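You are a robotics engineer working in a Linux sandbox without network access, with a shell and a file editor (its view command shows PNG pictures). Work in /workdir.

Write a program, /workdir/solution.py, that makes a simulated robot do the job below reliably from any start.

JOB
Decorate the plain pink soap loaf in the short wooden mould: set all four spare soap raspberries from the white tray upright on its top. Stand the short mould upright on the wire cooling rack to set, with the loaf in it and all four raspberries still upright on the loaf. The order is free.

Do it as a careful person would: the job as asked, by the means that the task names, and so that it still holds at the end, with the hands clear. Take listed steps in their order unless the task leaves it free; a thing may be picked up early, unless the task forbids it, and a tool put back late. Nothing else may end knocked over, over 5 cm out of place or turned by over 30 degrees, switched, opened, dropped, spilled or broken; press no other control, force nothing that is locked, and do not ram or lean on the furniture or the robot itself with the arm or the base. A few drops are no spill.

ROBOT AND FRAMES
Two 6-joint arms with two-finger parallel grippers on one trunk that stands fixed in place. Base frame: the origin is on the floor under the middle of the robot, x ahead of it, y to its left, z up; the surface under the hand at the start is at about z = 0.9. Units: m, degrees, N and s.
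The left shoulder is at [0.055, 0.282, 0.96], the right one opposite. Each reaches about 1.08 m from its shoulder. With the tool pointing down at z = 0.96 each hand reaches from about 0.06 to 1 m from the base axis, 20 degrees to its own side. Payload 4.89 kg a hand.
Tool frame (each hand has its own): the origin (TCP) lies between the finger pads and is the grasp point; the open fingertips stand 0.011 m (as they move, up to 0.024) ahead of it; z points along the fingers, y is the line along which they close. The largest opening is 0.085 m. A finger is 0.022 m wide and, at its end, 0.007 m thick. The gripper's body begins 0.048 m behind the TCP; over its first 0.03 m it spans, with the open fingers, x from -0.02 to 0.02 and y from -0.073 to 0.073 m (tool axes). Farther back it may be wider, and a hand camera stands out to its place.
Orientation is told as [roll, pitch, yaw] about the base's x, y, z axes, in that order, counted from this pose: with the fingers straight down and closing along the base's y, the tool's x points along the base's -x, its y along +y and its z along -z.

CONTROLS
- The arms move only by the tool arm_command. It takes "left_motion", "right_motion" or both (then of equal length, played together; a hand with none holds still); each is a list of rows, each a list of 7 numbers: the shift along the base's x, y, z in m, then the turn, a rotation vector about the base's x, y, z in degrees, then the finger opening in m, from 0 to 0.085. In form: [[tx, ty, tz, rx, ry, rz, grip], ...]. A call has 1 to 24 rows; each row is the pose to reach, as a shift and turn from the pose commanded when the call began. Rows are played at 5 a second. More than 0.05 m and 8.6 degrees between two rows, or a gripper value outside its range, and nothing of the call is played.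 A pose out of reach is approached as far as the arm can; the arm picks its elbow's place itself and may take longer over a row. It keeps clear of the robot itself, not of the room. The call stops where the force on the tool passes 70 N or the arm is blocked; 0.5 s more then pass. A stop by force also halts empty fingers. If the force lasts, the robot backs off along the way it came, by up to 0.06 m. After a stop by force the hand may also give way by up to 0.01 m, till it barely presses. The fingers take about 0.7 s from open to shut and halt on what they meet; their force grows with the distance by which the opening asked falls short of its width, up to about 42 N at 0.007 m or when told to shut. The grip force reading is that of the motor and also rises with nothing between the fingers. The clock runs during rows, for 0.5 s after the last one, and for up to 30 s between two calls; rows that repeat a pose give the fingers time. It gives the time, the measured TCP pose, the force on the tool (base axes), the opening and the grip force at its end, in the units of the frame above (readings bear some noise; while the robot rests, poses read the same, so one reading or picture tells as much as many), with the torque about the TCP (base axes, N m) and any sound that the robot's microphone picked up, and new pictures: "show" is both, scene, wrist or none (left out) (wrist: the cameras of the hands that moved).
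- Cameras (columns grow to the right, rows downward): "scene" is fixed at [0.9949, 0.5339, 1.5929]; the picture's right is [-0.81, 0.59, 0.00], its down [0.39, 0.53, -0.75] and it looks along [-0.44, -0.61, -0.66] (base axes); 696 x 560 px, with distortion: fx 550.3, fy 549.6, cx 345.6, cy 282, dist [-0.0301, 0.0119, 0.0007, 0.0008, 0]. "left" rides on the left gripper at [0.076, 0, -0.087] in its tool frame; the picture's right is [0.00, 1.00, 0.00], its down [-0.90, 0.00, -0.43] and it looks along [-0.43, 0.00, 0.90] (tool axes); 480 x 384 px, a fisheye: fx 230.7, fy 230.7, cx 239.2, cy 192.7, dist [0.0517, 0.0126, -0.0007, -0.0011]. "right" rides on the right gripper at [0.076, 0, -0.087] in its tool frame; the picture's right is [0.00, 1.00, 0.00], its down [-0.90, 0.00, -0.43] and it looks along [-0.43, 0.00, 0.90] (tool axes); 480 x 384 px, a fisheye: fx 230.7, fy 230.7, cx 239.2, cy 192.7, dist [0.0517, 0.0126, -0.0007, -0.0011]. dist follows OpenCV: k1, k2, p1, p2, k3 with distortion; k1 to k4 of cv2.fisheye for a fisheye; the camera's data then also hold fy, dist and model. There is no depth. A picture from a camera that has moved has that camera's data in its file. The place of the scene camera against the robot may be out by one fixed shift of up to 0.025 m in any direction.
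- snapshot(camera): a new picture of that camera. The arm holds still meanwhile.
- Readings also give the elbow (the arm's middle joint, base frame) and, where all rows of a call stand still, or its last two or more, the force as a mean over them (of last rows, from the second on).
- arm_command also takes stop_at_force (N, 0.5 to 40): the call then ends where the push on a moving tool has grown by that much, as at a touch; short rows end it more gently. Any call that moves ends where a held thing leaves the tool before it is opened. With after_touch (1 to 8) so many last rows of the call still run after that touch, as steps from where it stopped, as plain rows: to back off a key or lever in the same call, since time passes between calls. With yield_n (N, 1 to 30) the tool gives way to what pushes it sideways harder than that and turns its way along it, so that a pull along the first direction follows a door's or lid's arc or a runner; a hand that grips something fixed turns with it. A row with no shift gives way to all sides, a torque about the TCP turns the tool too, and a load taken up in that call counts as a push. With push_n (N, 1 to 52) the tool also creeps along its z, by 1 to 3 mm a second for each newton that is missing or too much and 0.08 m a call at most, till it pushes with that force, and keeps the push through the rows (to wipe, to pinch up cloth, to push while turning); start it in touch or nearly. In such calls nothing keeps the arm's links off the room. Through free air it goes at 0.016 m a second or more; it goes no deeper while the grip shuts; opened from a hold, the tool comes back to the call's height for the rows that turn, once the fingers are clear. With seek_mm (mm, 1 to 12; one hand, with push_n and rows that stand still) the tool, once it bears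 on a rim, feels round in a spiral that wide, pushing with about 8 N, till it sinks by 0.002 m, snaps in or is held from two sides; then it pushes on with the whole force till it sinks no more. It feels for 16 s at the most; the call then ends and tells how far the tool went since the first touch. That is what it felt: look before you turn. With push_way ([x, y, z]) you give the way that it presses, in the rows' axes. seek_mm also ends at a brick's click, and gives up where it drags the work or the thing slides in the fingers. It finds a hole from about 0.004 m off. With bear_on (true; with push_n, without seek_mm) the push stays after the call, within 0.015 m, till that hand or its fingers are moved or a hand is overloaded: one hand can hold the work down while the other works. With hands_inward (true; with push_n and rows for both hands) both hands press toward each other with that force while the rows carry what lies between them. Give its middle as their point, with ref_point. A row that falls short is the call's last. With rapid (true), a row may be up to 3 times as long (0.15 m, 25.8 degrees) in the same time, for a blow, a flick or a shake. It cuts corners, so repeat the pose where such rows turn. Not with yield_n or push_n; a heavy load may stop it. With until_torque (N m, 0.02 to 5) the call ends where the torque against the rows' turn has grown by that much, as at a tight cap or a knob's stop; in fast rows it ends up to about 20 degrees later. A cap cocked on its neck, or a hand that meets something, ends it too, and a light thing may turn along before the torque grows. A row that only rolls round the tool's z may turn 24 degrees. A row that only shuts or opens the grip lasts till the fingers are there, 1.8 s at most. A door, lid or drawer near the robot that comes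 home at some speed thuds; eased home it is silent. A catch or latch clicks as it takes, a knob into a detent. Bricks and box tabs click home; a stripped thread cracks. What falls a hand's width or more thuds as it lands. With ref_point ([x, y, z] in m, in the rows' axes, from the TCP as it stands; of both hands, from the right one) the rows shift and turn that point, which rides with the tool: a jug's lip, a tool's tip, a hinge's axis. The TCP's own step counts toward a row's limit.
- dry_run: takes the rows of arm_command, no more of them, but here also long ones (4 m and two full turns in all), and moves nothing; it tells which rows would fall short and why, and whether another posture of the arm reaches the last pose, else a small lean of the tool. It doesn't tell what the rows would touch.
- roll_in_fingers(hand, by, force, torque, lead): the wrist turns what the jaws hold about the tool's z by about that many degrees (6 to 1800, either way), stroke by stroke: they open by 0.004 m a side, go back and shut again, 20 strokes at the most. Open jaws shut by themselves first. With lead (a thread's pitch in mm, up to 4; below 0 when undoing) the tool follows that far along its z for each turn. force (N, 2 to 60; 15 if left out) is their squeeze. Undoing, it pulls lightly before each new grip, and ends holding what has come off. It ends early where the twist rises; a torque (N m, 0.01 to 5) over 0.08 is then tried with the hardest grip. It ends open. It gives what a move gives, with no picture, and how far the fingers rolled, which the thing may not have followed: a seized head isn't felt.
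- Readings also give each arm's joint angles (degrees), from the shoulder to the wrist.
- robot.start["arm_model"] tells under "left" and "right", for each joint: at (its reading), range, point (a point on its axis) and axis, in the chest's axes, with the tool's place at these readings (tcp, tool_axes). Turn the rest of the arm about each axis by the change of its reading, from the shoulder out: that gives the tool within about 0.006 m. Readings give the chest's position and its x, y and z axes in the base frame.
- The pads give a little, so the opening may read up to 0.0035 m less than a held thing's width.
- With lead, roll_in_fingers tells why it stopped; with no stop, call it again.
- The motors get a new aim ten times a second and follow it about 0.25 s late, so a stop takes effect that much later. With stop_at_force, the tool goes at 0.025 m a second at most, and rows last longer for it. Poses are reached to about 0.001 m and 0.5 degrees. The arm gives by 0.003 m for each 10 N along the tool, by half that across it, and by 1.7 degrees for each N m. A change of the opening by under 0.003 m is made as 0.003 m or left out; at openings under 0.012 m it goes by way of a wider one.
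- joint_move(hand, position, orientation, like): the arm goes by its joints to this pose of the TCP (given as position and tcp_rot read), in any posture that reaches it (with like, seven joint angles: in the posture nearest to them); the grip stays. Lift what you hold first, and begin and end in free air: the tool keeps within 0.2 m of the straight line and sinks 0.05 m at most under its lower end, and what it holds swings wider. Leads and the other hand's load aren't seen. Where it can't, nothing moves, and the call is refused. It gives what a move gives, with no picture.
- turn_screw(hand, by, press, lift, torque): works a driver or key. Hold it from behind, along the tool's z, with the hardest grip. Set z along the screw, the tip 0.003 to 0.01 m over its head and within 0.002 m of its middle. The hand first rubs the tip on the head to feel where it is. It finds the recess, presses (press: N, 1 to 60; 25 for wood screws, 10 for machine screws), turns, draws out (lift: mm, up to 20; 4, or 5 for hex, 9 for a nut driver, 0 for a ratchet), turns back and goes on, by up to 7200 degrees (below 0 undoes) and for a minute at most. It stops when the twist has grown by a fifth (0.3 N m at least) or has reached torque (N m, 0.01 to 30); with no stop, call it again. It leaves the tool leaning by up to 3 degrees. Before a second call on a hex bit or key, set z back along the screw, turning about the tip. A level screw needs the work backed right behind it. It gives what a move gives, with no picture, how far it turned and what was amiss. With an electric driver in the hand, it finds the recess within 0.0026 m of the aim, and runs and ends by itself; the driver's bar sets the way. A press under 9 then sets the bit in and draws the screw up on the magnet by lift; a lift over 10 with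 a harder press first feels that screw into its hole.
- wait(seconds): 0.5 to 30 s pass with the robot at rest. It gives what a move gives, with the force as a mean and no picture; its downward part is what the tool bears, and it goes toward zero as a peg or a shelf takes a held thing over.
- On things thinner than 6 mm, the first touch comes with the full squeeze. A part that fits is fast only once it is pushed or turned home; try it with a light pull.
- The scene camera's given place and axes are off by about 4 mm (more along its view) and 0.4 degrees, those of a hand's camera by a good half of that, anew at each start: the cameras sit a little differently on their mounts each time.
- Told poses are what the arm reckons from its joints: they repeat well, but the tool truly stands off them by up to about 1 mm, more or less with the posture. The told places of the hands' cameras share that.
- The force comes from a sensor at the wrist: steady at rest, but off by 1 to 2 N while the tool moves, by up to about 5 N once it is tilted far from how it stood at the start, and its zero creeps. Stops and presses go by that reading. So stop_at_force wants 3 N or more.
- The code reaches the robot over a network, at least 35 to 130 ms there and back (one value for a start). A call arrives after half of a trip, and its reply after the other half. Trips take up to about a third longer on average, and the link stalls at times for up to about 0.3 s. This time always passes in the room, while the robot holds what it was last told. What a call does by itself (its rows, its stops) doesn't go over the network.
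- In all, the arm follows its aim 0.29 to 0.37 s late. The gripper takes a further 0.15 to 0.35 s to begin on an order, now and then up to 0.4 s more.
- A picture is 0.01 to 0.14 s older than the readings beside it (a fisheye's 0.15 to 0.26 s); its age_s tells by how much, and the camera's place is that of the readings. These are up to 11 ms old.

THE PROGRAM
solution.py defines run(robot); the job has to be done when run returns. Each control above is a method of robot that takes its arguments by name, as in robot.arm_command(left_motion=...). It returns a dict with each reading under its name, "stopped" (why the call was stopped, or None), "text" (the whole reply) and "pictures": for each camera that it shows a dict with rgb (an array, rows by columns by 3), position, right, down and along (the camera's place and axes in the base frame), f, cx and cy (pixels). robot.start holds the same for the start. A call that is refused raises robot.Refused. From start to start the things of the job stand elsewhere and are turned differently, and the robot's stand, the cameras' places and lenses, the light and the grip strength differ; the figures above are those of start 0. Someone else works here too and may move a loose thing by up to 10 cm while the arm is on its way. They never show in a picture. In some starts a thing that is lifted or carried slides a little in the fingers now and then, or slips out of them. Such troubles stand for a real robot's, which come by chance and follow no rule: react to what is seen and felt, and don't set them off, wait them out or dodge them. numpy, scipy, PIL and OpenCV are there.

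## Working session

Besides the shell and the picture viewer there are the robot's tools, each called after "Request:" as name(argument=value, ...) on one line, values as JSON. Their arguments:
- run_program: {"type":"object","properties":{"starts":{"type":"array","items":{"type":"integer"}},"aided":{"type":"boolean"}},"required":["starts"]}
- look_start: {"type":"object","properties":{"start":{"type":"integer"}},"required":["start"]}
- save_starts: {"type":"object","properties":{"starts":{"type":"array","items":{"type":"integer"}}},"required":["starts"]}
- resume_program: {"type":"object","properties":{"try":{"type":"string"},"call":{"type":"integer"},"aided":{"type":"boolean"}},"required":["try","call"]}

Start 0 reads:
time: 0.0
left_position: [0.4908, 0.2705, 1.1914]
left_tcp_rot: [0.0, 0.0, 0.0]
left_force: [0.0, 0.0, 0.0]
left_torque: [0.0, 0.0, 0.0]
left_grip_width: 0.0853
left_grasp_force: 0.0
left_joint angles: [2.0, -7.1, 0.0, 89.5, 82.4, 90.0, 2.0]
left_elbow: [0.0071, 0.4151, 1.3821]
right_position: [0.4588, -0.1207, 1.2113]
right_tcp_rot: [0.0, 0.0, -0.1]
right_force: [0.0, 0.0, 0.0]
right_torque: [0.0, 0.0, 0.0]
right_grip_width: 0.0853
right_grasp_force: 0.2
right_joint angles: [21.3, -0.8, 0.0, 80.7, 79.9, 90.0, 21.4]
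right_elbow: [0.052, -0.4161, 1.3851]
chest position: [0.0001, 0.0002, 0.96]
chest axes: [[1.0, -0.0002, 0.0], [0.0002, 1.0, 0.0], [0.0, 0.0, 1.0]]
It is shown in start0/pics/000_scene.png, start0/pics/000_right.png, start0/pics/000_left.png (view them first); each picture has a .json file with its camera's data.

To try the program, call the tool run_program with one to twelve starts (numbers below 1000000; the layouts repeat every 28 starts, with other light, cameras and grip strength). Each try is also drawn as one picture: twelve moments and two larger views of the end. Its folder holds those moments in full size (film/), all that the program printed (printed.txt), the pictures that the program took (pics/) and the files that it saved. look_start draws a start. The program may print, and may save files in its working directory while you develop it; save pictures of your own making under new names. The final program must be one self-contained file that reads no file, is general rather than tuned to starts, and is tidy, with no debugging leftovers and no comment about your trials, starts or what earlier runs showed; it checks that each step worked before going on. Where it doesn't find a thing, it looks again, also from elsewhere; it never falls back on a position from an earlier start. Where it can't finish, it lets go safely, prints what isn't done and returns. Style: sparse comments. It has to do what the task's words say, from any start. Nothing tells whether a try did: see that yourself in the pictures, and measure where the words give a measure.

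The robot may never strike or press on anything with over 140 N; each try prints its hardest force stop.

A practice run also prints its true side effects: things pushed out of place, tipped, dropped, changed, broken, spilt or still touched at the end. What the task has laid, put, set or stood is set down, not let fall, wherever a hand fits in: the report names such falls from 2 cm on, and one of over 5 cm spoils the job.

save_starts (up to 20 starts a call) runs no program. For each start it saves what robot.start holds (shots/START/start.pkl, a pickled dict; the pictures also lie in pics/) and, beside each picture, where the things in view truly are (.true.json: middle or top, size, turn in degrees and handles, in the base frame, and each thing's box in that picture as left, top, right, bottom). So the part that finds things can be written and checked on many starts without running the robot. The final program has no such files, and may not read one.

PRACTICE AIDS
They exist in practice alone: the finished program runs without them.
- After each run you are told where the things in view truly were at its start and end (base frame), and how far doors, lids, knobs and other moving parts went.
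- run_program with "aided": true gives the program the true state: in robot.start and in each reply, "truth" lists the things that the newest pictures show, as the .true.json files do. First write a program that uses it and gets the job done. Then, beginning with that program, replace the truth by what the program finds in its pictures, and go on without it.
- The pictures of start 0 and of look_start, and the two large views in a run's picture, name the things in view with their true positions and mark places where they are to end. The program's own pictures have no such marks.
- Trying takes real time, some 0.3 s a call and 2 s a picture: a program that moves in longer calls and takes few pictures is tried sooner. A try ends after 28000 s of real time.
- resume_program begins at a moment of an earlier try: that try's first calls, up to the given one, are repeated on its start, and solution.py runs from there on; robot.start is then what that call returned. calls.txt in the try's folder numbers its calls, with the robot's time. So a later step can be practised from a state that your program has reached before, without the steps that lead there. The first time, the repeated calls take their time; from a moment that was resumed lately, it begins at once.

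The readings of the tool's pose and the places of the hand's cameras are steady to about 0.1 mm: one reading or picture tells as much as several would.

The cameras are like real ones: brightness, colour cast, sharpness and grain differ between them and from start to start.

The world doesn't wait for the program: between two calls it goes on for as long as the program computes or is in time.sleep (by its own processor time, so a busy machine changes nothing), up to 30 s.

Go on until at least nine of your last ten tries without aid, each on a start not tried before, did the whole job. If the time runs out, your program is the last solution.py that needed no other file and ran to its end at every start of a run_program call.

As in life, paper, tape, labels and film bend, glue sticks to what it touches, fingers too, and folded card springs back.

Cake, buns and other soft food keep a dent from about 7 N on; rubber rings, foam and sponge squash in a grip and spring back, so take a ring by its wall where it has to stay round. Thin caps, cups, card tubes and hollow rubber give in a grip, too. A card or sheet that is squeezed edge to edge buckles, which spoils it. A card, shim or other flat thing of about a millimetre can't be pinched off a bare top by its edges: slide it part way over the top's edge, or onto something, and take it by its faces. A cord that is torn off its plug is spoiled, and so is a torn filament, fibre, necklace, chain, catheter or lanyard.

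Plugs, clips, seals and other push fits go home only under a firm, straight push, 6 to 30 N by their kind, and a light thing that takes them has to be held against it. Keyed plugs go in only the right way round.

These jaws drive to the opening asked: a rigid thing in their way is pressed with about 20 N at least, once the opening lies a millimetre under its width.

```bash
cd /workdir; ls -laR . | head -50; cat start0/pics/*.json
```

```text
.:
total 16
drwxr-xr-x  4 agent agent 4096 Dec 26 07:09 .
drwxr-xr-x 22 root  root  4096 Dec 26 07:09 ..
drwxr-xr-x  2 agent agent 4096 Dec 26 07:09 pics
drwxr-xr-x  3 agent agent 4096 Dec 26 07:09 start0

./pics:
total 8
drwxr-xr-x 2 agent agent 4096 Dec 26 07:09 .
drwxr-xr-x 4 agent agent 4096 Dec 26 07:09 ..

./start0:
total 12
drwxr-xr-x 3 agent agent 4096 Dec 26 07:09 .
drwxr-xr-x 4 agent agent 4096 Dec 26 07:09 ..
drwxr-xr-x 2 agent agent 4096 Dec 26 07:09 pics

./start0/pics:
total 1040
drwxr-xr-x 2 agent agent   4096 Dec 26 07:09 .
drwxr-xr-x 3 agent agent   4096 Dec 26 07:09 ..
-rw-r--r-- 1 agent agent    274 Jan  1  1970 000_left.json
-rw-r--r-- 1 agent agent 221347 Jan  1  1970 000_left.png
-rw-r--r-- 1 agent agent    273 Jan  1  1970 000_right.json
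-rw-r--r-- 1 agent agent 295080 Jan  1  1970 000_right.png
-rw-r--r-- 1 agent agent    276 Jan  1  1970 000_scene.json
-rw-r--r-- 1 agent agent 518331 Jan  1  1970 000_scene.png
{"position": [0.4144, 0.2717, 1.2803], "right": [0.0018, 1.0, -0.0007], "down": [0.9029, -0.0014, 0.4297], "along": [0.4297, -0.0014, -0.9029], "f": 230.7, "cx": 239.2, "cy": 192.7, "fy": 230.7, "dist": [0.0517, 0.0126, -0.0007, -0.0011], "model": "fisheye", "age_s": 0.227}{"position": [0.382, -0.1198, 1.2988], "right": [0.0025, 1.0, 0.0003], "down": [0.9028, -0.0024, 0.4302], "along": [0.4302, -0.0009, -0.9028], "f": 230.7, "cx": 239.2, "cy": 192.7, "fy": 230.7, "dist": [0.0517, 0.0126, -0.0007, -0.0011], "model": "fisheye", "age_s": 0.242}{"position": [0.9949, 0.5339, 1.5929], "right": [-0.8061, 0.5917, 0.0], "down": [0.3906, 0.5322, -0.7511], "along": [-0.4445, -0.6055, -0.6602], "f": 550.3, "cx": 345.6, "cy": 282.0, "fy": 549.6, "dist": [-0.0301, 0.0119, 0.0007, 0.0008, 0], "model": "radial", "age_s": 0.026}
```

View /workdir/start0/pics/000_scene.png

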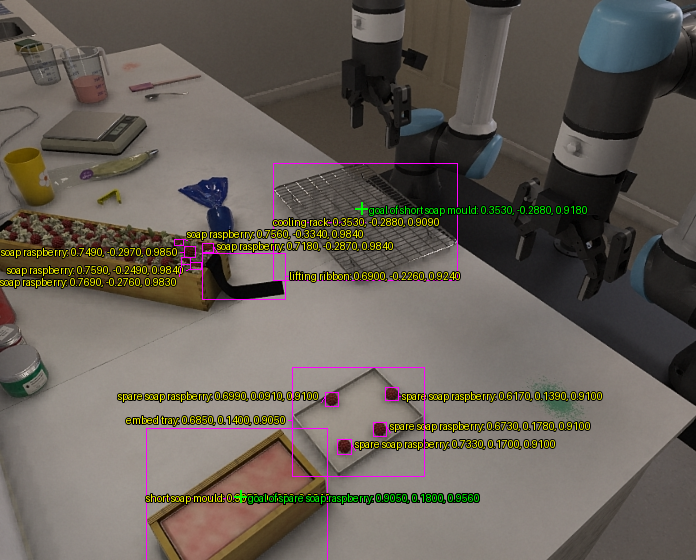

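View /workdir/start0/pics/000_right.png

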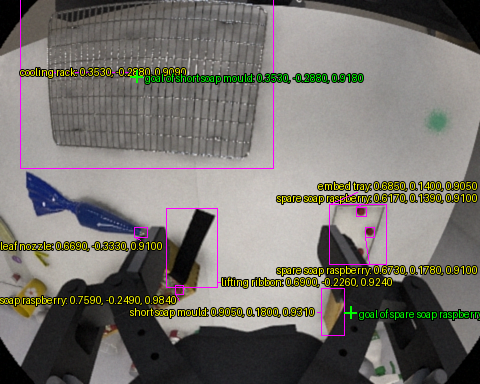

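View /workdir/start0/pics/000_left.png

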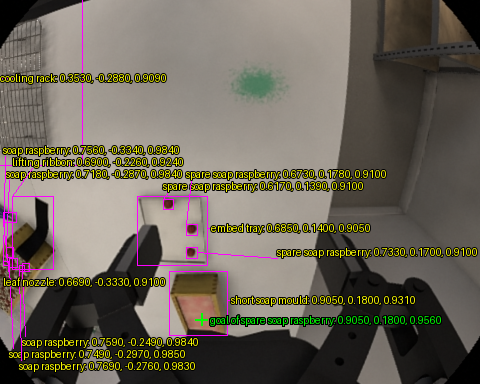

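Request:
save_starts(starts=[0,1,2,3,4,5,6,7,8,9,10,11,12,13,14,15,16,17,18,19])

```text
shots/0: start.pkl, pics/000_scene.true.json, pics/000_right.true.json, pics/000_left.true.json
shots/1: start.pkl, pics/000_scene.true.json, pics/000_right.true.json, pics/000_left.true.json
shots/2: start.pkl, pics/000_scene.true.json, pics/000_right.true.json, pics/000_left.true.json
shots/3: start.pkl, pics/000_scene.true.json, pics/000_right.true.json, pics/000_left.true.json
shots/4: start.pkl, pics/000_scene.true.json, pics/000_right.true.json, pics/000_left.true.json
shots/5: start.pkl, pics/000_scene.true.json, pics/000_right.true.json, pics/000_left.true.json
shots/6: start.pkl, pics/000_scene.true.json, pics/000_right.true.json, pics/000_left.true.json
shots/7: start.pkl, pics/000_scene.true.json, pics/000_right.true.json, pics/000_left.true.json
shots/8: start.pkl, pics/000_scene.true.json, pics/000_right.true.json, pics/000_left.true.json
shots/9: start.pkl, pics/000_scene.true.json, pics/000_right.true.json, pics/000_left.true.json
shots/10: start.pkl, pics/000_scene.true.json, pics/000_right.true.json, pics/000_left.true.json
shots/11: start.pkl, pics/000_scene.true.json, pics/000_right.true.json, pics/000_left.true.json
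shots/12: start.pkl, pics/000_scene.true.json, pics/000_right.true.json, pics/000_left.true.json
shots/13: start.pkl, pics/000_scene.true.json, pics/000_right.true.json, pics/000_left.true.json
shots/14: start.pkl, pics/000_scene.true.json, pics/000_right.true.json, pics/000_left.true.json
shots/15: start.pkl, pics/000_scene.true.json, pics/000_right.true.json, pics/000_left.true.json
shots/16: start.pkl, pics/000_scene.true.json, pics/000_right.true.json, pics/000_left.true.json
shots/17: start.pkl, pics/000_scene.true.json, pics/000_right.true.json, pics/000_left.true.json
shots/18: start.pkl, pics/000_scene.true.json, pics/000_right.true.json, pics/000_left.true.json
shots/19: start.pkl, pics/000_scene.true.json, pics/000_right.true.json, pics/000_left.true.json
```

```bash
cd /workdir; ls -R shots | head -40; nproc; free -g; python3 -c "import cv2,scipy,numpy,sys;print(cv2.__version__,scipy.__version__,numpy.__version__,sys.version)"; pip list 2>/dev/null
```

```text
shots:
0
1
10
11
12
13
14
15
16
17
18
19
2
3
4
5
6
7
8
9

shots/0:
pics
start.pkl

shots/0/pics:
000_left.json
000_left.png
000_left.true.json
000_right.json
000_right.png
000_right.true.json
000_scene.json
000_scene.png
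000_scene.true.json

shots/1:
pics
start.pkl
2
               total        used        free      shared  buff/cache   available
Mem:               3           0           3           0           0           3
Swap:              0           0           0
4.12.0 1.16.1 2.3.5 3.13.15 (main, Aug  5 2026, 12:25:43) [GCC 15.3.0]
```

Request:
save_starts(starts=[20,21,22,23,24,25,26,27,28,29,30,31,32,33,34,35,36,37,38,39])

```text
shots/20: start.pkl, pics/000_scene.true.json, pics/000_right.true.json, pics/000_left.true.json
shots/21: start.pkl, pics/000_scene.true.json, pics/000_right.true.json, pics/000_left.true.json
shots/22: start.pkl, pics/000_scene.true.json, pics/000_right.true.json, pics/000_left.true.json
shots/23: start.pkl, pics/000_scene.true.json, pics/000_right.true.json, pics/000_left.true.json
shots/24: start.pkl, pics/000_scene.true.json, pics/000_right.true.json, pics/000_left.true.json
shots/25: start.pkl, pics/000_scene.true.json, pics/000_right.true.json, pics/000_left.true.json
shots/26: start.pkl, pics/000_scene.true.json, pics/000_right.true.json, pics/000_left.true.json
shots/27: start.pkl, pics/000_scene.true.json, pics/000_right.true.json, pics/000_left.true.json
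shots/28: start.pkl, pics/000_scene.true.json, pics/000_right.true.json, pics/000_left.true.json
shots/29: start.pkl, pics/000_scene.true.json, pics/000_right.true.json, pics/000_left.true.json
shots/30: start.pkl, pics/000_scene.true.json, pics/000_right.true.json, pics/000_left.true.json
shots/31: start.pkl, pics/000_scene.true.json, pics/000_right.true.json, pics/000_left.true.json
shots/32: start.pkl, pics/000_scene.true.json, pics/000_right.true.json, pics/000_left.true.json
shots/33: start.pkl, pics/000_scene.true.json, pics/000_right.true.json, pics/000_left.true.json
shots/34: start.pkl, pics/000_scene.true.json, pics/000_right.true.json, pics/000_left.true.json
shots/35: start.pkl, pics/000_scene.true.json, pics/000_right.true.json, pics/000_left.true.json
shots/36: start.pkl, pics/000_scene.true.json, pics/000_right.true.json, pics/000_left.true.json
shots/37: start.pkl, pics/000_scene.true.json, pics/000_right.true.json, pics/000_left.true.json
shots/38: start.pkl, pics/000_scene.true.json, pics/000_right.true.json, pics/000_left.true.json
shots/39: start.pkl, pics/000_scene.true.json, pics/000_right.true.json, pics/000_left.true.json
```

```bash
cd /workdir; cat shots/0/pics/000_scene.true.json; echo; python3 -c "
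import pickle
s=pickle.load(open('shots/0/start.pkl','rb'))
for k,v in s.items():
    if k=='pictures':
        for c,p in v.items(): print(c,{a:(b if a!='rgb' else b.shape) for a,b in p.items()})
    else: print(k,repr(v))
"
```

```text
{"time_s": 0.0, "things": [{"name": "spare soap raspberry", "centre": [0.617, 0.139, 0.91], "size": [0.019, 0.019, 0.017], "yaw": 44.0, "tilt": 0, "foot_top_z": [0.902, 0.919], "box": [385, 387, 398, 400]}, {"name": "top of the plain soap loaf", "top": [0.905, 0.18, 0.956], "size": [0.16, 0.07], "yaw": 4.0}, {"name": "spare soap raspberry", "centre": [0.673, 0.178, 0.91], "size": [0.019, 0.019, 0.017], "yaw": -120.0, "tilt": 0, "foot_top_z": [0.902, 0.919], "box": [373, 422, 386, 436]}, {"name": "spare soap raspberry", "centre": [0.733, 0.17, 0.91], "size": [0.019, 0.019, 0.017], "yaw": 156.0, "tilt": 0, "foot_top_z": [0.902, 0.919], "box": [337, 439, 351, 454]}, {"name": "spare soap raspberry", "centre": [0.699, 0.091, 0.91], "size": [0.019, 0.019, 0.017], "yaw": -77.0, "tilt": 0, "foot_top_z": [0.902, 0.919], "box": [325, 392, 338, 406]}, {"name": "short soap mould", "centre": [0.905, 0.18, 0.931], "size": [0.2, 0.1, 0.062], "yaw": 4.0, "tilt": 0, "foot_top_z": [0.9, 0.962], "box": [146, 428, 327, 570]}, {"name": "drying rack", "top": [0.353, -0.288, 0.918], "size": [0.38, 0.24], "yaw": -97.0}, {"name": "cooling rack", "centre": [0.353, -0.288, 0.909], "size": [0.4, 0.26, 0.018], "yaw": -97.0, "tilt": 0, "foot_top_z": [0.9, 0.918], "box": [273, 163, 457, 280]}, {"name": "embed tray", "centre": [0.685, 0.14, 0.905], "size": [0.122, 0.162, 0.01], "yaw": -90.0, "tilt": 0, "foot_top_z": [0.9, 0.91], "box": [292, 367, 424, 476]}, {"name": "soap raspberry", "centre": [0.718, -0.287, 0.984], "size": [0.017, 0.017, 0.016], "yaw": -51.0, "tilt":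 0, "foot_top_z": [0.976, 0.992], "box": [202, 243, 213, 252]}, {"name": "lifting ribbon", "centre": [0.69, -0.226, 0.924], "corners": [[0.75, -0.244, 0.979], [0.626, -0.171, 0.9], [0.608, -0.21, 0.9], [0.717, -0.271, 0.979]], "top_z": 0.982, "own_corners": [[0.717, -0.271, 0.979], [0.75, -0.244, 0.979], [0.626, -0.171, 0.9], [0.608, -0.21, 0.9]], "lies_open": 0.74, "box": [202, 253, 285, 299]}, {"name": "soap raspberry", "centre": [0.759, -0.249, 0.984], "size": [0.018, 0.018, 0.016], "yaw": -51.0, "tilt": 0, "foot_top_z": [0.976, 0.992], "box": [190, 262, 201, 269]}, {"name": "soap raspberry", "centre": [0.749, -0.297, 0.985], "size": [0.02, 0.02, 0.018], "yaw": -51.0, "tilt": 0, "foot_top_z": [0.976, 0.994], "box": [184, 246, 195, 257]}, {"name": "soap raspberry", "centre": [0.769, -0.276, 0.983], "size": [0.015, 0.015, 0.013], "yaw": -51.0, "tilt": 0, "foot_top_z": [0.976, 0.989], "box": [181, 257, 190, 264]}, {"name": "leaf nozzle", "centre": [0.669, -0.333, 0.91], "size": [0.037, 0.02, 0.019], "yaw": 67.0, "tilt": 1, "foot_top_z": [0.9, 0.919]}, {"name": "soap raspberry", "centre": [0.756, -0.334, 0.984], "size": [0.016, 0.016, 0.015], "yaw": -51.0, "tilt": 0, "foot_top_z": [0.976, 0.991], "box": [174, 239, 183, 245]}]}
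stopped None
text 'time: 0.0\nleft_position: [0.4908, 0.2705, 1.1914]\nleft_tcp_rot: [0.0, 0.0, 0.0]\nleft_force: [0.0, 0.0, 0.0]\nleft_torque: [0.0, 0.0, 0.0]\nleft_grip_width: 0.0853\nleft_grasp_force: 0.0\nleft_joint angles: [2.0, -7.1, 0.0, 89.5, 82.4, 90.0, 2.0]\nleft_elbow: [0.0071, 0.4151, 1.3821]\nright_position: [0.4588, -0.1207, 1.2113]\nright_tcp_rot: [0.0, 0.0, -0.1]\nright_force: [0.0, 0.0, 0.0]\nright_torque: [0.0, 0.0, 0.0]\nright_grip_width: 0.0853\nright_grasp_force: 0.2\nright_joint angles: [21.3, -0.8, 0.0, 80.7, 79.9, 90.0, 21.4]\nright_elbow: [0.052, -0.4161, 1.3851]\nchest position: [0.0001, 0.0002, 0.96]\nchest axes: [[1.0, -0.0002, 0.0], [0.0002, 1.0, 0.0], [0.0, 0.0, 1.0]]'
time 0.0
left_position [0.4908, 0.2705, 1.1914]
left_tcp_rot [0.0, 0.0, 0.0]
left_force [0.0, 0.0, 0.0]
left_torque [0.0, 0.0, 0.0]
left_grip_width 0.0853
left_grasp_force 0.0
left_joint angles [2.0, -7.1, 0.0, 89.5, 82.4, 90.0, 2.0]
left_elbow [0.0071, 0.4151, 1.3821]
right_position [0.4588, -0.1207, 1.2113]
right_tcp_rot [0.0, 0.0, -0.1]
right_force [0.0, 0.0, 0.0]
right_torque [0.0, 0.0, 0.0]
right_grip_width 0.0853
right_grasp_force 0.2
right_joint angles [21.3, -0.8, 0.0, 80.7, 79.9, 90.0, 21.4]
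right_elbow [0.052, -0.4161, 1.3851]
chest position [0.0001, 0.0002, 0.96]
chest axes [[1.0, -0.0002, 0.0], [0.0002, 1.0, 0.0], [0.0, 0.0, 1.0]]
scene {'position': array([0.9949, 0.5339, 1.5929]), 'right': array([-0.8061,  0.5917,  0.    ]), 'down': array([ 0.3906,  0.5322, -0.7511]), 'along': array([-0.4445, -0.6055, -0.6602]), 'f': 550.3, 'cx': 345.6, 'cy': 282.0, 'fy': 549.6, 'dist': array([-0.0301,  0.0119,  0.0007,  0.0008,  0.    ]), 'model': 'radial', 'age_s': 0.026, 'rgb': (560, 696, 3)}
right {'position': array([ 0.382 , -0.1198,  1.2988]), 'right': array([2.5e-03, 1.0e+00, 3.0e-04]), 'down': array([ 0.9028, -0.0024,  0.4302]), 'along': array([ 4.302e-01, -9.000e-04, -9.028e-01]), 'f': 230.7, 'cx': 239.2, 'cy': 192.7, 'fy': 230.7, 'dist': array([ 0.0517,  0.0126, -0.0007, -0.0011]), 'model': 'fisheye', 'age_s': 0.242, 'rgb': (384, 480, 3)}
left {'position': array([0.4144, 0.2717, 1.2803]), 'right': array([ 1.8e-03,  1.0e+00, -7.0e-04]), 'down': array([ 0.9029, -0.0014,  0.4297]), 'along': array([ 0.4297, -0.0014, -0.9029]), 'f': 230.7, 'cx': 239.2, 'cy': 192.7, 'fy': 230.7, 'dist': array([ 0.0517,  0.0126, -0.0007, -0.0011]), 'model': 'fisheye', 'age_s': 0.227, 'rgb': (384, 480, 3)}
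arm_model {'left': {'at': [2.01, -7.13, 0.0, 89.53, 82.38, 89.97, 1.98], 'range': [[-170.0, 170.0], [-95.0, 112.0], [0.0, 0.0], [2.0, 164.0], [-66.0, 273.0], [-170.0, 170.0], [-175.0, 175.0]], 'point': [[0.06, 0.42, 0.0], [0.0552, 0.2821, 0.0], [0.0552, 0.2821, 0.0], [0.007, 0.4149, 0.4217], [0.3953, 0.4013, 0.4736], [0.3909, 0.2743, 0.4736], [0.4908, 0.2708, 0.3735]], 'axis': [[0.0, 0.0, -1.0], [0.035, 0.9994, 0.0], [0.0, 0.0, 0.0], [0.035, 0.9994, 0.0], [-0.035, -0.9994, 0.0], [0.9994, -0.035, -0.0003], [0.0004, 0.0005, 1.0]], 'slides': [False, False, False, False, False, False, False], 'tcp': [0.4907, 0.2707, 0.2315], 'tool_axes': [[-1.0, 0.0004, 0.0004], [0.0004, 1.0, -0.0005], [-0.0004, -0.0005, -1.0]]}, 'right': {'at': [21.33, -0.75, 0.0, 80.68, 79.94, 89.98, 21.38], 'range': [[-170.0, 170.0], [-95.0, 112.0], [0.0, 0.0], [2.0, 164.0], [-66.0, 273.0], [-170.0, 170.0], [-175.0, 175.0]], 'point': [[0.06, -0.42, 0.0], [0.0098, -0.2914, 0.0], [0.0098, -0.2914, 0.0], [0.0523, -0.4155, 0.425], [0.4118, -0.2751, 0.4935], [0.3656, -0.1568, 0.4935], [0.4588, -0.1204, 0.3935]], 'axis': [[0.0, 0.0, 1.0], [-0.3637, 0.9315, 0.0], [0.0, 0.0, 0.0], [-0.3637, 0.9315, 0.0], [0.3637, -0.9315, 0.0], [-0.9315, -0.3637, -0.0002], [0.0, 0.0004, -1.0]], 'slides': [False, False, False, False, False, False, False], 'tcp': [0.4588, -0.1204, 0.2515], 'tool_axes': [[-1.0, 0.0009, 0.0], [0.0009, 1.0, 0.0004], [0.0, 0.0004, -1.0]]}}
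```

```bash
cd /workdir; cat > dev_common.py <<'E'
import pickle, json, numpy as np, cv2
def load(s):
    st=pickle.load(open(f'shots/{s}/start.pkl','rb'))
    T={}
    for c in ['scene','left','right']:
        for t in json.load(open(f'shots/{s}/pics/000_{c}.true.json'))['things']:
            p=tuple(t.get('centre',t.get('top',[0,0,0])))
            T.setdefault(t['name'],{})[p]=t
    return st,{k:list(v.values()) for k,v in T.items()}
E
python3 -c "
from dev_common import *
for s in range(40):
    st,T=load(s)
    def f(n):
        if n not in T: return None
        t=T[n][0]; return t.get('centre',t.get('top')),t['size'],t['yaw']
    print(s,'M',f('short soap mould'),'L',f('top of the plain soap loaf'))
    print('   R',f('cooling rack'),'T',f('embed tray'))
    print('   B',[(t['centre'],t['size'][0],t['size'][2]) for t in T.get('spare soap raspberry',[])])
    print('   ',st['left_position'],st['right_position'],st['pictures']['scene']['position'],st['chest position'],[k for k in T if k not in ('short soap mould','top of the plain soap loaf','cooling rack','embed tray','spare soap raspberry','drying rack','soap raspberry')])
"
python3 -c "
from dev_common import *
for g in range(5):
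    ims=[]
    for s in range(g*6,g*6+6):
        st,T=load(s); im=st['pictures']['scene']['rgb'][:,:,::-1].copy(); im=cv2.resize(im,(696,560)); cv2.putText(im,str(s),(10,30),0,1,(0,255,0),2); ims.append(im)
    cv2.imwrite(f'pics/sheet{g}.jpg',np.vstack([np.hstack(ims[:3]),np.hstack(ims[3:])]),[1,90])
"
```

```text
0 M ([0.905, 0.18, 0.931], [0.2, 0.1, 0.062], 4.0) L ([0.905, 0.18, 0.956], [0.16, 0.07], 4.0)
   R ([0.353, -0.288, 0.909], [0.4, 0.26, 0.018], -97.0) T ([0.685, 0.14, 0.905], [0.122, 0.162, 0.01], -90.0)
   B [([0.617, 0.139, 0.91], 0.019, 0.017), ([0.673, 0.178, 0.91], 0.019, 0.017), ([0.733, 0.17, 0.91], 0.019, 0.017), ([0.699, 0.091, 0.91], 0.019, 0.017)]
    [0.4908, 0.2705, 1.1914] [0.4588, -0.1207, 1.2113] [0.9949 0.5339 1.5929] [0.0001, 0.0002, 0.96] ['lifting ribbon', 'leaf nozzle']
1 M ([0.85, 0.182, 0.931], [0.2, 0.1, 0.062], 4.0) L ([0.85, 0.182, 0.956], [0.16, 0.07], 4.0)
   R ([0.439, -0.075, 0.909], [0.4, 0.26, 0.018], 178.0) T ([0.63, 0.142, 0.905], [0.122, 0.162, 0.01], -90.0)
   B [([0.576, 0.156, 0.91], 0.019, 0.017), ([0.636, 0.1, 0.91], 0.019, 0.017), ([0.677, 0.182, 0.91], 0.019, 0.017), ([0.683, 0.094, 0.91], 0.019, 0.017)]
    [0.5416, 0.3567, 1.1592] [0.3834, -0.0569, 1.1992] [0.7974 0.5786 1.7277] [0.0001, -0.0, 0.96] ['plain soap loaf', 'top left unit drawer']
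2 M ([0.85, 0.228, 0.931], [0.2, 0.1, 0.062], 4.0) L ([0.85, 0.228, 0.956], [0.16, 0.07], 4.0)
   R ([0.4, -0.052, 0.909], [0.4, 0.26, 0.018], -90.0) T ([0.63, 0.188, 0.905], [0.122, 0.162, 0.01], -90.0)
   B [([0.58, 0.218, 0.91], 0.019, 0.017), ([0.636, 0.181, 0.91], 0.019, 0.017), ([0.692, 0.174, 0.91], 0.019, 0.017), ([0.614, 0.226, 0.91], 0.019, 0.017)]
    [0.5404, 0.3782, 1.1846] [0.4715, -0.0475, 1.1413] [0.7801 0.7039 1.6151] [-0.0, -0.0, 0.96] ['lifting ribbon', 'leaf nozzle', 'plain soap loaf']
3 M ([0.891, 0.13, 0.931], [0.2, 0.1, 0.062], 4.0) L ([0.891, 0.13, 0.956], [0.16, 0.07], 4.0)
   R ([0.421, -0.101, 0.909], [0.4, 0.26, 0.018], 92.0) T None
   B [([0.731, 0.132, 0.91], 0.019, 0.017), ([0.606, 0.087, 0.91], 0.019, 0.017), ([0.686, 0.071, 0.91], 0.019, 0.017), ([0.724, 0.091, 0.91], 0.019, 0.017)]
    [0.5759, 0.3507, 1.1923] [0.5385, -0.1561, 1.1572] [0.8786 0.587  1.665 ] [-0.0002, -0.0001, 0.9598] ['lifting ribbon']
4 M ([0.9, 0.214, 0.931], [0.2, 0.1, 0.062], 4.0) L ([0.9, 0.214, 0.956], [0.16, 0.07], 4.0)
   R ([0.448, -0.052, 0.909], [0.4, 0.26, 0.018], 1.0) T ([0.68, 0.174, 0.905], [0.122, 0.162, 0.01], -90.0)
   B [([0.737, 0.209, 0.91], 0.019, 0.017), ([0.638, 0.168, 0.91], 0.019, 0.017), ([0.674, 0.126, 0.91], 0.019, 0.017), ([0.73, 0.125, 0.91], 0.019, 0.017)]
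    [0.4908, 0.2695, 1.2428] [0.4602, -0.1161, 1.2095] [1.0215 0.5641 1.6182] [0.0, -0.0001, 0.96] ['lifting ribbon']
5 M ([0.9, 0.213, 0.931], [0.2, 0.1, 0.062], 4.0) L ([0.9, 0.213, 0.956], [0.16, 0.07], 4.0)
   R ([0.451, -0.159, 0.909], [0.4, 0.26, 0.018], -180.0) T ([0.68, 0.173, 0.905], [0.122, 0.162, 0.01], -90.0)
   B [([0.747, 0.177, 0.91], 0.019, 0.017), ([0.635, 0.155, 0.91], 0.019, 0.017), ([0.708, 0.193, 0.91], 0.019, 0.017), ([0.692, 0.141, 0.91], 0.019, 0.017)]
    [0.5159, 0.3449, 1.1977] [0.4641, -0.0959, 1.2045] [0.9774 0.6239 1.6259] [-0.0001, -0.0, 0.96] ['lifting ribbon']
6 M ([0.857, 0.18, 0.931], [0.2, 0.1, 0.062], 4.0) L ([0.857, 0.18, 0.956], [0.16, 0.07], 4.0)
   R ([0.407, -0.1, 0.909], [0.4, 0.26, 0.018], -90.0) T ([0.637, 0.14, 0.905], [0.122, 0.162, 0.01], -90.0)
   B [([0.609, 0.159, 0.91], 0.019, 0.017), ([0.688, 0.102, 0.91], 0.019, 0.017), ([0.661, 0.168, 0.91], 0.019, 0.017), ([0.636, 0.101, 0.91], 0.019, 0.017)]
    [0.4991, 0.255, 1.2146] [0.4594, -0.1157, 1.2143] [ 1.0486 -0.3526  1.6862] [-0.0, 0.0, 0.96] ['lifting ribbon']
7 M ([0.799, 0.13, 0.931], [0.2, 0.1, 0.062], 4.0) L ([0.799, 0.13, 0.956], [0.16, 0.07], 4.0)
   R ([0.375, -0.255, 0.909], [0.4, 0.26, 0.018], 91.0) T ([0.579, 0.09, 0.905], [0.122, 0.162, 0.01], -90.0)
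   B [([0.648, 0.124, 0.91], 0.019, 0.017), ([0.529, 0.046, 0.91], 0.019, 0.017), ([0.521, 0.112, 0.91], 0.019, 0.017), ([0.582, 0.042, 0.91], 0.019, 0.017)]
    [0.5086, 0.2357, 1.1716] [0.4382, -0.1809, 1.2436] [ 0.8292 -0.9196  1.9237] [-0.0, 0.0, 0.9602] ['plain soap loaf', 'lifting ribbon']
8 M ([0.895, 0.13, 0.931], [0.2, 0.1, 0.062], 4.0) L ([0.895, 0.13, 0.956], [0.16, 0.07], 4.0)
   R ([0.415, -0.092, 0.909], [0.4, 0.26, 0.018], -92.0) T ([0.675, 0.09, 0.905], [0.122, 0.162, 0.01], -90.0)
   B [([0.679, 0.063, 0.91], 0.019, 0.017), ([0.72, 0.041, 0.91], 0.019, 0.017), ([0.636, 0.045, 0.91], 0.019, 0.017), ([0.723, 0.097, 0.91], 0.019, 0.017)]
    [0.5473, 0.3107, 1.1888] [0.4601, -0.114, 1.2043] [ 0.1849 -0.6232  1.5022] [-0.0001, 0.0001, 0.9599] ['lifting ribbon']
9 M ([0.903, 0.13, 0.931], [0.2, 0.1, 0.062], 4.0) L ([0.903, 0.13, 0.956], [0.16, 0.07], 4.0)
   R ([0.395, -0.101, 0.909], [0.4, 0.26, 0.018], -95.0) T None
   B [([0.725, 0.12, 0.91], 0.019, 0.017), ([0.686, 0.067, 0.91], 0.019, 0.017), ([0.643, 0.064, 0.91], 0.019, 0.017), ([0.727, 0.072, 0.91], 0.019, 0.017)]
    [0.5669, 0.3802, 1.1858] [0.5391, -0.1533, 1.1501] [0.9459 0.4407 1.7714] [-0.0001, -0.0001, 0.9599] ['lifting ribbon', 'leaf nozzle']
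10 M ([0.888, 0.13, 0.931], [0.2, 0.1, 0.062], 4.0) L ([0.888, 0.13, 0.956], [0.16, 0.07], 4.0)
   R ([0.438, -0.15, 0.909], [0.4, 0.26, 0.018], -90.0) T ([0.668, 0.09, 0.905], [0.122, 0.162, 0.01], -90.0)
   B [([0.727, 0.043, 0.91], 0.019, 0.017), ([0.631, 0.079, 0.91], 0.019, 0.017), ([0.731, 0.135, 0.91], 0.019, 0.017), ([0.675, 0.129, 0.91], 0.019, 0.017)]
    [0.4661, 0.3112, 1.2277] [0.4648, -0.0945, 1.1585] [0.899  0.6812 1.4793] [0.0, -0.0, 0.9603] ['lifting ribbon', 'leaf nozzle']
11 M ([0.894, 0.08, 0.931], [0.2, 0.1, 0.062], 4.0) L ([0.894, 0.08, 0.956], [0.16, 0.07], 4.0)
   R ([0.397, -0.181, 0.909], [0.4, 0.26, 0.018], -73.0) T None
   B [([0.624, 0.07, 0.91], 0.019, 0.017), ([0.732, 0.059, 0.91], 0.019, 0.017), ([0.644, 0.02, 0.91], 0.019, 0.017), ([0.667, 0.07, 0.91], 0.019, 0.017)]
    [0.4405, 0.1746, 1.2481] [0.5144, -0.2236, 1.196] [0.7383 0.429  1.7594] [-0.0, 0.0, 0.9599] ['lifting ribbon', 'leaf nozzle']
12 M ([0.85, 0.236, 0.931], [0.2, 0.1, 0.062], 4.0) L ([0.85, 0.236, 0.956], [0.16, 0.07], 4.0)
   R ([0.384, -0.074, 0.909], [0.4, 0.26, 0.018], 86.0) T ([0.63, 0.196, 0.905], [0.122, 0.162, 0.01], -90.0)
   B [([0.675, 0.222, 0.91], 0.019, 0.017), ([0.593, 0.179, 0.91], 0.019, 0.017), ([0.576, 0.229, 0.91], 0.019, 0.017), ([0.669, 0.15, 0.91], 0.019, 0.017)]
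    [0.55, 0.4183, 1.2039] [0.4719, -0.0412, 1.1711] [0.8103 0.5872 1.7395] [0.0001, -0.0001, 0.9599] ['lifting ribbon', 'leaf nozzle', 'plain soap loaf']
13 M ([0.85, 0.177, 0.931], [0.2, 0.1, 0.062], 4.0) L ([0.85, 0.177, 0.956], [0.16, 0.07], 4.0)
   R ([0.35, -0.076, 0.909], [0.4, 0.26, 0.018], -88.0) T ([0.63, 0.137, 0.905], [0.122, 0.162, 0.01], -90.0)
   B [([0.692, 0.116, 0.91], 0.019, 0.017), ([0.681, 0.186, 0.91], 0.019, 0.017), ([0.592, 0.133, 0.91], 0.019, 0.017), ([0.641, 0.12, 0.91], 0.019, 0.017)]
    [0.4863, 0.2791, 1.2404] [0.382, -0.0702, 1.2205] [0.9581 0.5479 1.6148] [-0.0001, -0.0001, 0.9602] []
14 M ([0.848, 0.13, 0.931], [0.2, 0.1, 0.062], 4.0) L ([0.848, 0.13, 0.956], [0.16, 0.07], 4.0)
   R ([0.398, -0.15, 0.909], [0.4, 0.26, 0.018], -90.0) T ([0.628, 0.09, 0.905], [0.122, 0.162, 0.01], -90.0)
   B [([0.602, 0.116, 0.91], 0.019, 0.017), ([0.683, 0.116, 0.91], 0.019, 0.017), ([0.639, 0.095, 0.91], 0.019, 0.017), ([0.681, 0.07, 0.91], 0.019, 0.017)]
    [0.487, 0.2776, 1.1398] [0.4467, -0.1601, 1.2192] [ 1.0198 -0.5661  1.5478] [-0.0001, 0.0001, 0.9599] ['top left unit drawer', 'lifting ribbon', 'plain soap loaf']
15 M ([0.792, 0.13, 0.931], [0.2, 0.1, 0.062], 4.0) L ([0.792, 0.13, 0.956], [0.16, 0.07], 4.0)
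   R ([0.359, -0.231, 0.909], [0.4, 0.26, 0.018], -92.0) T ([0.572, 0.09, 0.905], [0.122, 0.162, 0.01], -90.0)
   B [([0.513, 0.116, 0.91], 0.019, 0.017), ([0.53, 0.064, 0.91], 0.019, 0.017), ([0.585, 0.137, 0.91], 0.019, 0.017), ([0.616, 0.07, 0.91], 0.019, 0.017)]
    [0.5842, 0.3759, 1.1863] [0.547, -0.12, 1.1475] [0.9353 0.6039 1.5182] [-0.0001, -0.0001, 0.96] ['lifting ribbon']
16 M ([0.85, 0.143, 0.931], [0.2, 0.1, 0.062], 4.0) L ([0.85, 0.143, 0.956], [0.16, 0.07], 4.0)
   R ([0.357, -0.204, 0.909], [0.4, 0.26, 0.018], -101.0) T None
   B [([0.581, 0.065, 0.91], 0.019, 0.017), ([0.695, 0.089, 0.91], 0.019, 0.017), ([0.646, 0.132, 0.91], 0.019, 0.017), ([0.627, 0.065, 0.91], 0.019, 0.017)]
    [0.4846, 0.2816, 1.2357] [0.5268, -0.1918, 1.1988] [0.9543 0.5488 1.5507] [0.0001, 0.0002, 0.96] ['lifting ribbon']
17 M ([0.798, 0.13, 0.931], [0.2, 0.1, 0.062], 4.0) L ([0.798, 0.13, 0.956], [0.16, 0.07], 4.0)
   R ([0.348, -0.15, 0.909], [0.4, 0.26, 0.018], -90.0) T ([0.578, 0.09, 0.905], [0.122, 0.162, 0.01], -90.0)
   B [([0.544, 0.042, 0.91], 0.019, 0.017), ([0.583, 0.096, 0.91], 0.019, 0.017), ([0.588, 0.134, 0.91], 0.019, 0.017), ([0.643, 0.128, 0.91], 0.019, 0.017)]
    [0.5002, 0.2533, 1.2059] [0.4437, -0.1682, 1.2245] [0.9552 0.3496 1.6774] [-0.0, -0.0002, 0.9601] ['lifting ribbon', 'plain soap loaf', 'leaf nozzle']
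18 M ([0.9, 0.236, 0.931], [0.2, 0.1, 0.062], 4.0) L ([0.9, 0.236, 0.956], [0.16, 0.07], 4.0)
   R ([0.464, -0.122, 0.909], [0.4, 0.26, 0.018], -75.0) T ([0.68, 0.196, 0.905], [0.122, 0.162, 0.01], -90.0)
   B [([0.651, 0.156, 0.91], 0.019, 0.017), ([0.671, 0.209, 0.91], 0.019, 0.017), ([0.74, 0.215, 0.91], 0.019, 0.017), ([0.712, 0.177, 0.91], 0.019, 0.017)]
    [0.5822, 0.4977, 1.1559] [0.3842, -0.0486, 1.2235] [0.8562 0.7927 1.5609] [0.0001, 0.0, 0.96] []
19 M ([0.9, 0.13, 0.931], [0.2, 0.1, 0.062], 4.0) L ([0.9, 0.13, 0.956], [0.16, 0.07], 4.0)
   R ([0.45, -0.15, 0.909], [0.4, 0.26, 0.018], -90.0) T ([0.68, 0.09, 0.905], [0.122, 0.162, 0.01], -90.0)
   B [([0.62, 0.138, 0.91], 0.019, 0.017), ([0.69, 0.126, 0.91], 0.019, 0.017), ([0.699, 0.083, 0.91], 0.019, 0.017), ([0.749, 0.117, 0.91], 0.019, 0.017)]
    [0.432, 0.1961, 1.2393] [0.4537, -0.1377, 1.2082] [0.8223 0.5618 1.6207] [-0.0001, 0.0, 0.9602] ['lifting ribbon', 'leaf nozzle']
20 M ([0.9, 0.161, 0.931], [0.2, 0.1, 0.062], 4.0) L ([0.9, 0.161, 0.956], [0.16, 0.07], 4.0)
   R ([0.45, -0.119, 0.909], [0.4, 0.26, 0.018], -90.0) T ([0.68, 0.121, 0.905], [0.122, 0.162, 0.01], -90.0)
   B [([0.739, 0.084, 0.91], 0.019, 0.017), ([0.63, 0.159, 0.91], 0.019, 0.017), ([0.656, 0.105, 0.91], 0.019, 0.017), ([0.731, 0.158, 0.91], 0.019, 0.017)]
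    [0.4726, 0.301, 1.1446] [0.4652, -0.0942, 1.1708] [0.8541 0.4918 1.7214] [-0.0001, -0.0001, 0.9599] ['lifting ribbon']
21 M ([0.902, 0.13, 0.931], [0.2, 0.1, 0.062], 4.0) L ([0.902, 0.13, 0.956], [0.16, 0.07], 4.0)
   R ([0.362, -0.271, 0.909], [0.4, 0.26, 0.018], -77.0) T ([0.682, 0.09, 0.905], [0.122, 0.162, 0.01], -90.0)
   B [([0.705, 0.097, 0.91], 0.019, 0.017), ([0.615, 0.047, 0.91], 0.019, 0.017), ([0.664, 0.053, 0.91], 0.019, 0.017), ([0.744, 0.075, 0.91], 0.019, 0.017)]
    [0.5818, 0.2663, 1.154] [0.5088, -0.2352, 1.2162] [0.8977 0.5953 1.5431] [-0.0001, 0.0, 0.9602] ['lifting ribbon', 'leaf nozzle']
22 M ([0.85, 0.136, 0.931], [0.2, 0.1, 0.062], 4.0) L ([0.85, 0.136, 0.956], [0.16, 0.07], 4.0)
   R ([0.4, -0.144, 0.909], [0.4, 0.26, 0.018], -90.0) T ([0.63, 0.096, 0.905], [0.122, 0.162, 0.01], -90.0)
   B [([0.678, 0.121, 0.91], 0.019, 0.017), ([0.685, 0.058, 0.91], 0.019, 0.017), ([0.574, 0.084, 0.91], 0.019, 0.017), ([0.614, 0.065, 0.91], 0.019, 0.017)]
    [0.5069, 0.2392, 1.2144] [0.4486, -0.1536, 1.2024] [ 0.7965 -0.5162  1.7365] [0.0001, 0.0001, 0.9599] ['lifting ribbon']
23 M ([0.9, 0.165, 0.931], [0.2, 0.1, 0.062], 4.0) L ([0.9, 0.165, 0.956], [0.16, 0.07], 4.0)
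   R ([0.45, -0.115, 0.909], [0.4, 0.26, 0.018], -90.0) T ([0.68, 0.125, 0.905], [0.122, 0.162, 0.01], -90.0)
   B [([0.635, 0.109, 0.91], 0.019, 0.017), ([0.689, 0.097, 0.91], 0.019, 0.017), ([0.722, 0.166, 0.91], 0.019, 0.017), ([0.746, 0.113, 0.91], 0.019, 0.017)]
    [0.5577, 0.2918, 1.162] [0.4483, -0.1566, 1.2109] [ 1.0392 -0.4451  1.659 ] [-0.0, 0.0, 0.96] ['lifting ribbon', 'plain soap loaf']
24 M ([0.85, 0.145, 0.931], [0.2, 0.1, 0.062], 4.0) L ([0.85, 0.145, 0.956], [0.16, 0.07], 4.0)
   R ([0.42, -0.213, 0.909], [0.4, 0.26, 0.018], -95.0) T ([0.63, 0.105, 0.905], [0.122, 0.162, 0.01], -90.0)
   B [([0.7, 0.067, 0.91], 0.019, 0.017), ([0.632, 0.129, 0.91], 0.019, 0.017), ([0.672, 0.112, 0.91], 0.019, 0.017), ([0.614, 0.066, 0.91], 0.019, 0.017)]
    [0.4968, 0.2595, 1.1683] [0.437, -0.1843, 1.2447] [1.0035 0.3656 1.6743] [-0.0, -0.0001, 0.9601] ['lifting ribbon', 'plain soap loaf']
25 M ([0.796, 0.13, 0.931], [0.2, 0.1, 0.062], 4.0) L ([0.796, 0.13, 0.956], [0.16, 0.07], 4.0)
   R ([0.346, -0.15, 0.909], [0.4, 0.26, 0.018], -90.0) T ([0.576, 0.09, 0.905], [0.122, 0.162, 0.01], -90.0)
   B [([0.645, 0.105, 0.91], 0.019, 0.017), ([0.506, 0.059, 0.91], 0.019, 0.017), ([0.549, 0.087, 0.91], 0.019, 0.017), ([0.561, 0.042, 0.91], 0.019, 0.017)]
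    [0.5102, 0.3402, 1.1909] [0.4431, -0.169, 1.2475] [0.7063 0.5221 1.7404] [-0.0001, -0.0001, 0.96] ['lifting ribbon', 'plain soap loaf']
26 M ([0.9, 0.171, 0.931], [0.2, 0.1, 0.062], 4.0) L ([0.9, 0.171, 0.956], [0.16, 0.07], 4.0)
   R ([0.45, -0.109, 0.909], [0.4, 0.26, 0.018], -90.0) T None
   B [([0.613, 0.137, 0.91], 0.019, 0.017), ([0.635, 0.093, 0.91], 0.019, 0.017), ([0.737, 0.18, 0.91], 0.019, 0.017), ([0.717, 0.108, 0.91], 0.019, 0.017)]
    [0.5064, 0.3316, 1.2373] [0.5369, -0.1619, 1.1645] [0.7667 0.5352 1.7447] [0.0, 0.0001, 0.9602] ['lifting ribbon', 'leaf nozzle']
27 M ([0.85, 0.19, 0.931], [0.2, 0.1, 0.062], 4.0) L ([0.85, 0.19, 0.956], [0.16, 0.07], 4.0)
   R ([0.382, -0.121, 0.909], [0.4, 0.26, 0.018], 0.0) T ([0.63, 0.15, 0.905], [0.122, 0.162, 0.01], -90.0)
   B [([0.626, 0.106, 0.91], 0.019, 0.017), ([0.664, 0.151, 0.91], 0.019, 0.017), ([0.685, 0.114, 0.91], 0.019, 0.017), ([0.671, 0.199, 0.91], 0.019, 0.017)]
    [0.4395, 0.3478, 1.2251] [0.3699, -0.1147, 1.2446] [0.7935 0.7597 1.5637] [-0.0001, -0.0001, 0.96] []
28 M ([0.905, 0.18, 0.931], [0.2, 0.1, 0.062], 4.0) L ([0.905, 0.18, 0.956], [0.16, 0.07], 4.0)
   R ([0.353, -0.288, 0.909], [0.4, 0.26, 0.018], -97.0) T None
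   B [([0.617, 0.139, 0.91], 0.019, 0.017), ([0.673, 0.178, 0.91], 0.019, 0.017), ([0.733, 0.17, 0.91], 0.019, 0.017), ([0.699, 0.091, 0.91], 0.019, 0.017)]
    [0.5046, 0.3409, 1.1883] [0.541, -0.1471, 1.168] [0.8528 1.0071 1.7128] [0.0001, -0.0001, 0.96] ['lifting ribbon', 'leaf nozzle']
29 M ([0.85, 0.182, 0.931], [0.2, 0.1, 0.062], 4.0) L ([0.85, 0.182, 0.956], [0.16, 0.07], 4.0)
   R ([0.439, -0.075, 0.909], [0.4, 0.26, 0.018], 178.0) T ([0.63, 0.142, 0.905], [0.122, 0.162, 0.01], -90.0)
   B [([0.576, 0.156, 0.91], 0.019, 0.017), ([0.636, 0.1, 0.91], 0.019, 0.017), ([0.677, 0.182, 0.91], 0.019, 0.017), ([0.683, 0.094, 0.91], 0.019, 0.017)]
    [0.5051, 0.3254, 1.1514] [0.5335, -0.1709, 1.1874] [0.9774 0.5126 1.6669] [-0.0001, -0.0001, 0.9601] ['lifting ribbon']
30 M ([0.85, 0.228, 0.931], [0.2, 0.1, 0.062], 4.0) L ([0.85, 0.228, 0.956], [0.16, 0.07], 4.0)
   R ([0.4, -0.052, 0.909], [0.4, 0.26, 0.018], -90.0) T ([0.63, 0.188, 0.905], [0.122, 0.162, 0.01], -90.0)
   B [([0.58, 0.218, 0.91], 0.019, 0.017), ([0.636, 0.181, 0.91], 0.019, 0.017), ([0.692, 0.174, 0.91], 0.019, 0.017), ([0.614, 0.226, 0.91], 0.019, 0.017)]
    [0.5879, 0.4126, 1.191] [0.3844, -0.0544, 1.1933] [0.8353 0.5075 1.7814] [-0.0, 0.0, 0.9601] ['plain soap loaf', 'lifting ribbon', 'top left unit drawer']
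31 M ([0.891, 0.13, 0.931], [0.2, 0.1, 0.062], 4.0) L ([0.891, 0.13, 0.956], [0.16, 0.07], 4.0)
   R ([0.421, -0.101, 0.909], [0.4, 0.26, 0.018], 92.0) T ([0.671, 0.09, 0.905], [0.122, 0.162, 0.01], -90.0)
   B [([0.731, 0.132, 0.91], 0.019, 0.017), ([0.606, 0.087, 0.91], 0.019, 0.017), ([0.686, 0.071, 0.91], 0.019, 0.017), ([0.724, 0.091, 0.91], 0.019, 0.017)]
    [0.5123, 0.2286, 1.1874] [0.5332, -0.1727, 1.1845] [0.8765 0.539  1.6344] [-0.0001, -0.0002, 0.9599] ['lifting ribbon']
32 M ([0.9, 0.214, 0.931], [0.2, 0.1, 0.062], 4.0) L ([0.9, 0.214, 0.956], [0.16, 0.07], 4.0)
   R ([0.448, -0.052, 0.909], [0.4, 0.26, 0.018], 1.0) T ([0.68, 0.174, 0.905], [0.122, 0.162, 0.01], -90.0)
   B [([0.737, 0.209, 0.91], 0.019, 0.017), ([0.638, 0.168, 0.91], 0.019, 0.017), ([0.674, 0.126, 0.91], 0.019, 0.017), ([0.73, 0.125, 0.91], 0.019, 0.017)]
    [0.5225, 0.367, 1.1514] [0.3857, -0.0426, 1.2334] [0.8174 0.6591 1.7089] [-0.0001, 0.0, 0.96] []
33 M ([0.9, 0.213, 0.931], [0.2, 0.1, 0.062], 4.0) L ([0.9, 0.213, 0.956], [0.16, 0.07], 4.0)
   R ([0.451, -0.159, 0.909], [0.4, 0.26, 0.018], -180.0) T ([0.68, 0.173, 0.905], [0.122, 0.162, 0.01], -90.0)
   B [([0.747, 0.177, 0.91], 0.019, 0.017), ([0.635, 0.155, 0.91], 0.019, 0.017), ([0.708, 0.193, 0.91], 0.019, 0.017), ([0.692, 0.141, 0.91], 0.019, 0.017)]
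    [0.5266, 0.4035, 1.1872] [0.4531, -0.1398, 1.1867] [1.0494 1.0687 1.682 ] [-0.0, -0.0, 0.96] ['lifting ribbon']
34 M ([0.857, 0.18, 0.931], [0.2, 0.1, 0.062], 4.0) L ([0.857, 0.18, 0.956], [0.16, 0.07], 4.0)
   R ([0.407, -0.1, 0.909], [0.4, 0.26, 0.018], -90.0) T ([0.637, 0.14, 0.905], [0.122, 0.162, 0.01], -90.0)
   B [([0.609, 0.159, 0.91], 0.019, 0.017), ([0.688, 0.102, 0.91], 0.019, 0.017), ([0.661, 0.168, 0.91], 0.019, 0.017), ([0.636, 0.101, 0.91], 0.019, 0.017)]
    [0.4538, 0.3287, 1.2327] [0.4669, -0.0849, 1.1551] [0.8559 0.5962 1.6415] [-0.0001, -0.0001, 0.96] ['lifting ribbon', 'top left unit drawer', 'leaf nozzle']
35 M ([0.799, 0.13, 0.931], [0.2, 0.1, 0.062], 4.0) L ([0.799, 0.13, 0.956], [0.16, 0.07], 4.0)
   R ([0.375, -0.255, 0.909], [0.4, 0.26, 0.018], 91.0) T ([0.579, 0.09, 0.905], [0.122, 0.162, 0.01], -90.0)
   B [([0.648, 0.124, 0.91], 0.019, 0.017), ([0.529, 0.046, 0.91], 0.019, 0.017), ([0.521, 0.112, 0.91], 0.019, 0.017), ([0.582, 0.042, 0.91], 0.019, 0.017)]
    [0.5099, 0.2327, 1.2286] [0.4624, -0.1059, 1.2033] [0.9031 0.49   2.0533] [0.0001, 0.0, 0.9598] ['lifting ribbon', 'plain soap loaf']
36 M ([0.895, 0.13, 0.931], [0.2, 0.1, 0.062], 4.0) L ([0.895, 0.13, 0.956], [0.16, 0.07], 4.0)
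   R ([0.415, -0.092, 0.909], [0.4, 0.26, 0.018], -92.0) T ([0.675, 0.09, 0.905], [0.122, 0.162, 0.01], -90.0)
   B [([0.679, 0.063, 0.91], 0.019, 0.017), ([0.72, 0.041, 0.91], 0.019, 0.017), ([0.636, 0.045, 0.91], 0.019, 0.017), ([0.723, 0.097, 0.91], 0.019, 0.017)]
    [0.4887, 0.2761, 1.1548] [0.4505, -0.1476, 1.2384] [0.7624 0.5727 1.6876] [-0.0, 0.0001, 0.96] ['lifting ribbon']
37 M ([0.903, 0.13, 0.931], [0.2, 0.1, 0.062], 4.0) L ([0.903, 0.13, 0.956], [0.16, 0.07], 4.0)
   R ([0.395, -0.101, 0.909], [0.4, 0.26, 0.018], -95.0) T ([0.683, 0.09, 0.905], [0.122, 0.162, 0.01], -90.0)
   B [([0.725, 0.12, 0.91], 0.019, 0.017), ([0.686, 0.067, 0.91], 0.019, 0.017), ([0.643, 0.064, 0.91], 0.019, 0.017), ([0.727, 0.072, 0.91], 0.019, 0.017)]
    [0.5476, 0.2851, 1.1776] [0.5185, -0.2127, 1.2157] [0.8079 0.4536 1.7751] [-0.0001, -0.0001, 0.9601] ['lifting ribbon']
38 M ([0.888, 0.13, 0.931], [0.2, 0.1, 0.062], 4.0) L ([0.888, 0.13, 0.956], [0.16, 0.07], 4.0)
   R ([0.438, -0.15, 0.909], [0.4, 0.26, 0.018], -90.0) T None
   B [([0.727, 0.043, 0.91], 0.019, 0.017), ([0.631, 0.079, 0.91], 0.019, 0.017), ([0.731, 0.135, 0.91], 0.019, 0.017), ([0.675, 0.129, 0.91], 0.019, 0.017)]
    [0.4837, 0.2831, 1.1742] [0.5193, -0.2121, 1.1937] [0.9655 0.5312 1.5986] [0.0, -0.0001, 0.9601] ['lifting ribbon', 'leaf nozzle']
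39 M ([0.894, 0.08, 0.931], [0.2, 0.1, 0.062], 4.0) L ([0.894, 0.08, 0.956], [0.16, 0.07], 4.0)
   R ([0.397, -0.181, 0.909], [0.4, 0.26, 0.018], -73.0) T ([0.674, 0.04, 0.905], [0.122, 0.162, 0.01], -90.0)
   B [([0.624, 0.07, 0.91], 0.019, 0.017), ([0.732, 0.059, 0.91], 0.019, 0.017), ([0.644, 0.02, 0.91], 0.019, 0.017), ([0.667, 0.07, 0.91], 0.019, 0.017)]
    [0.5202, 0.2105, 1.2102] [0.5099, -0.2325, 1.1984] [0.7701 0.6149 1.5382] [-0.0, 0.0, 0.9598] ['lifting ribbon', 'leaf nozzle']
```

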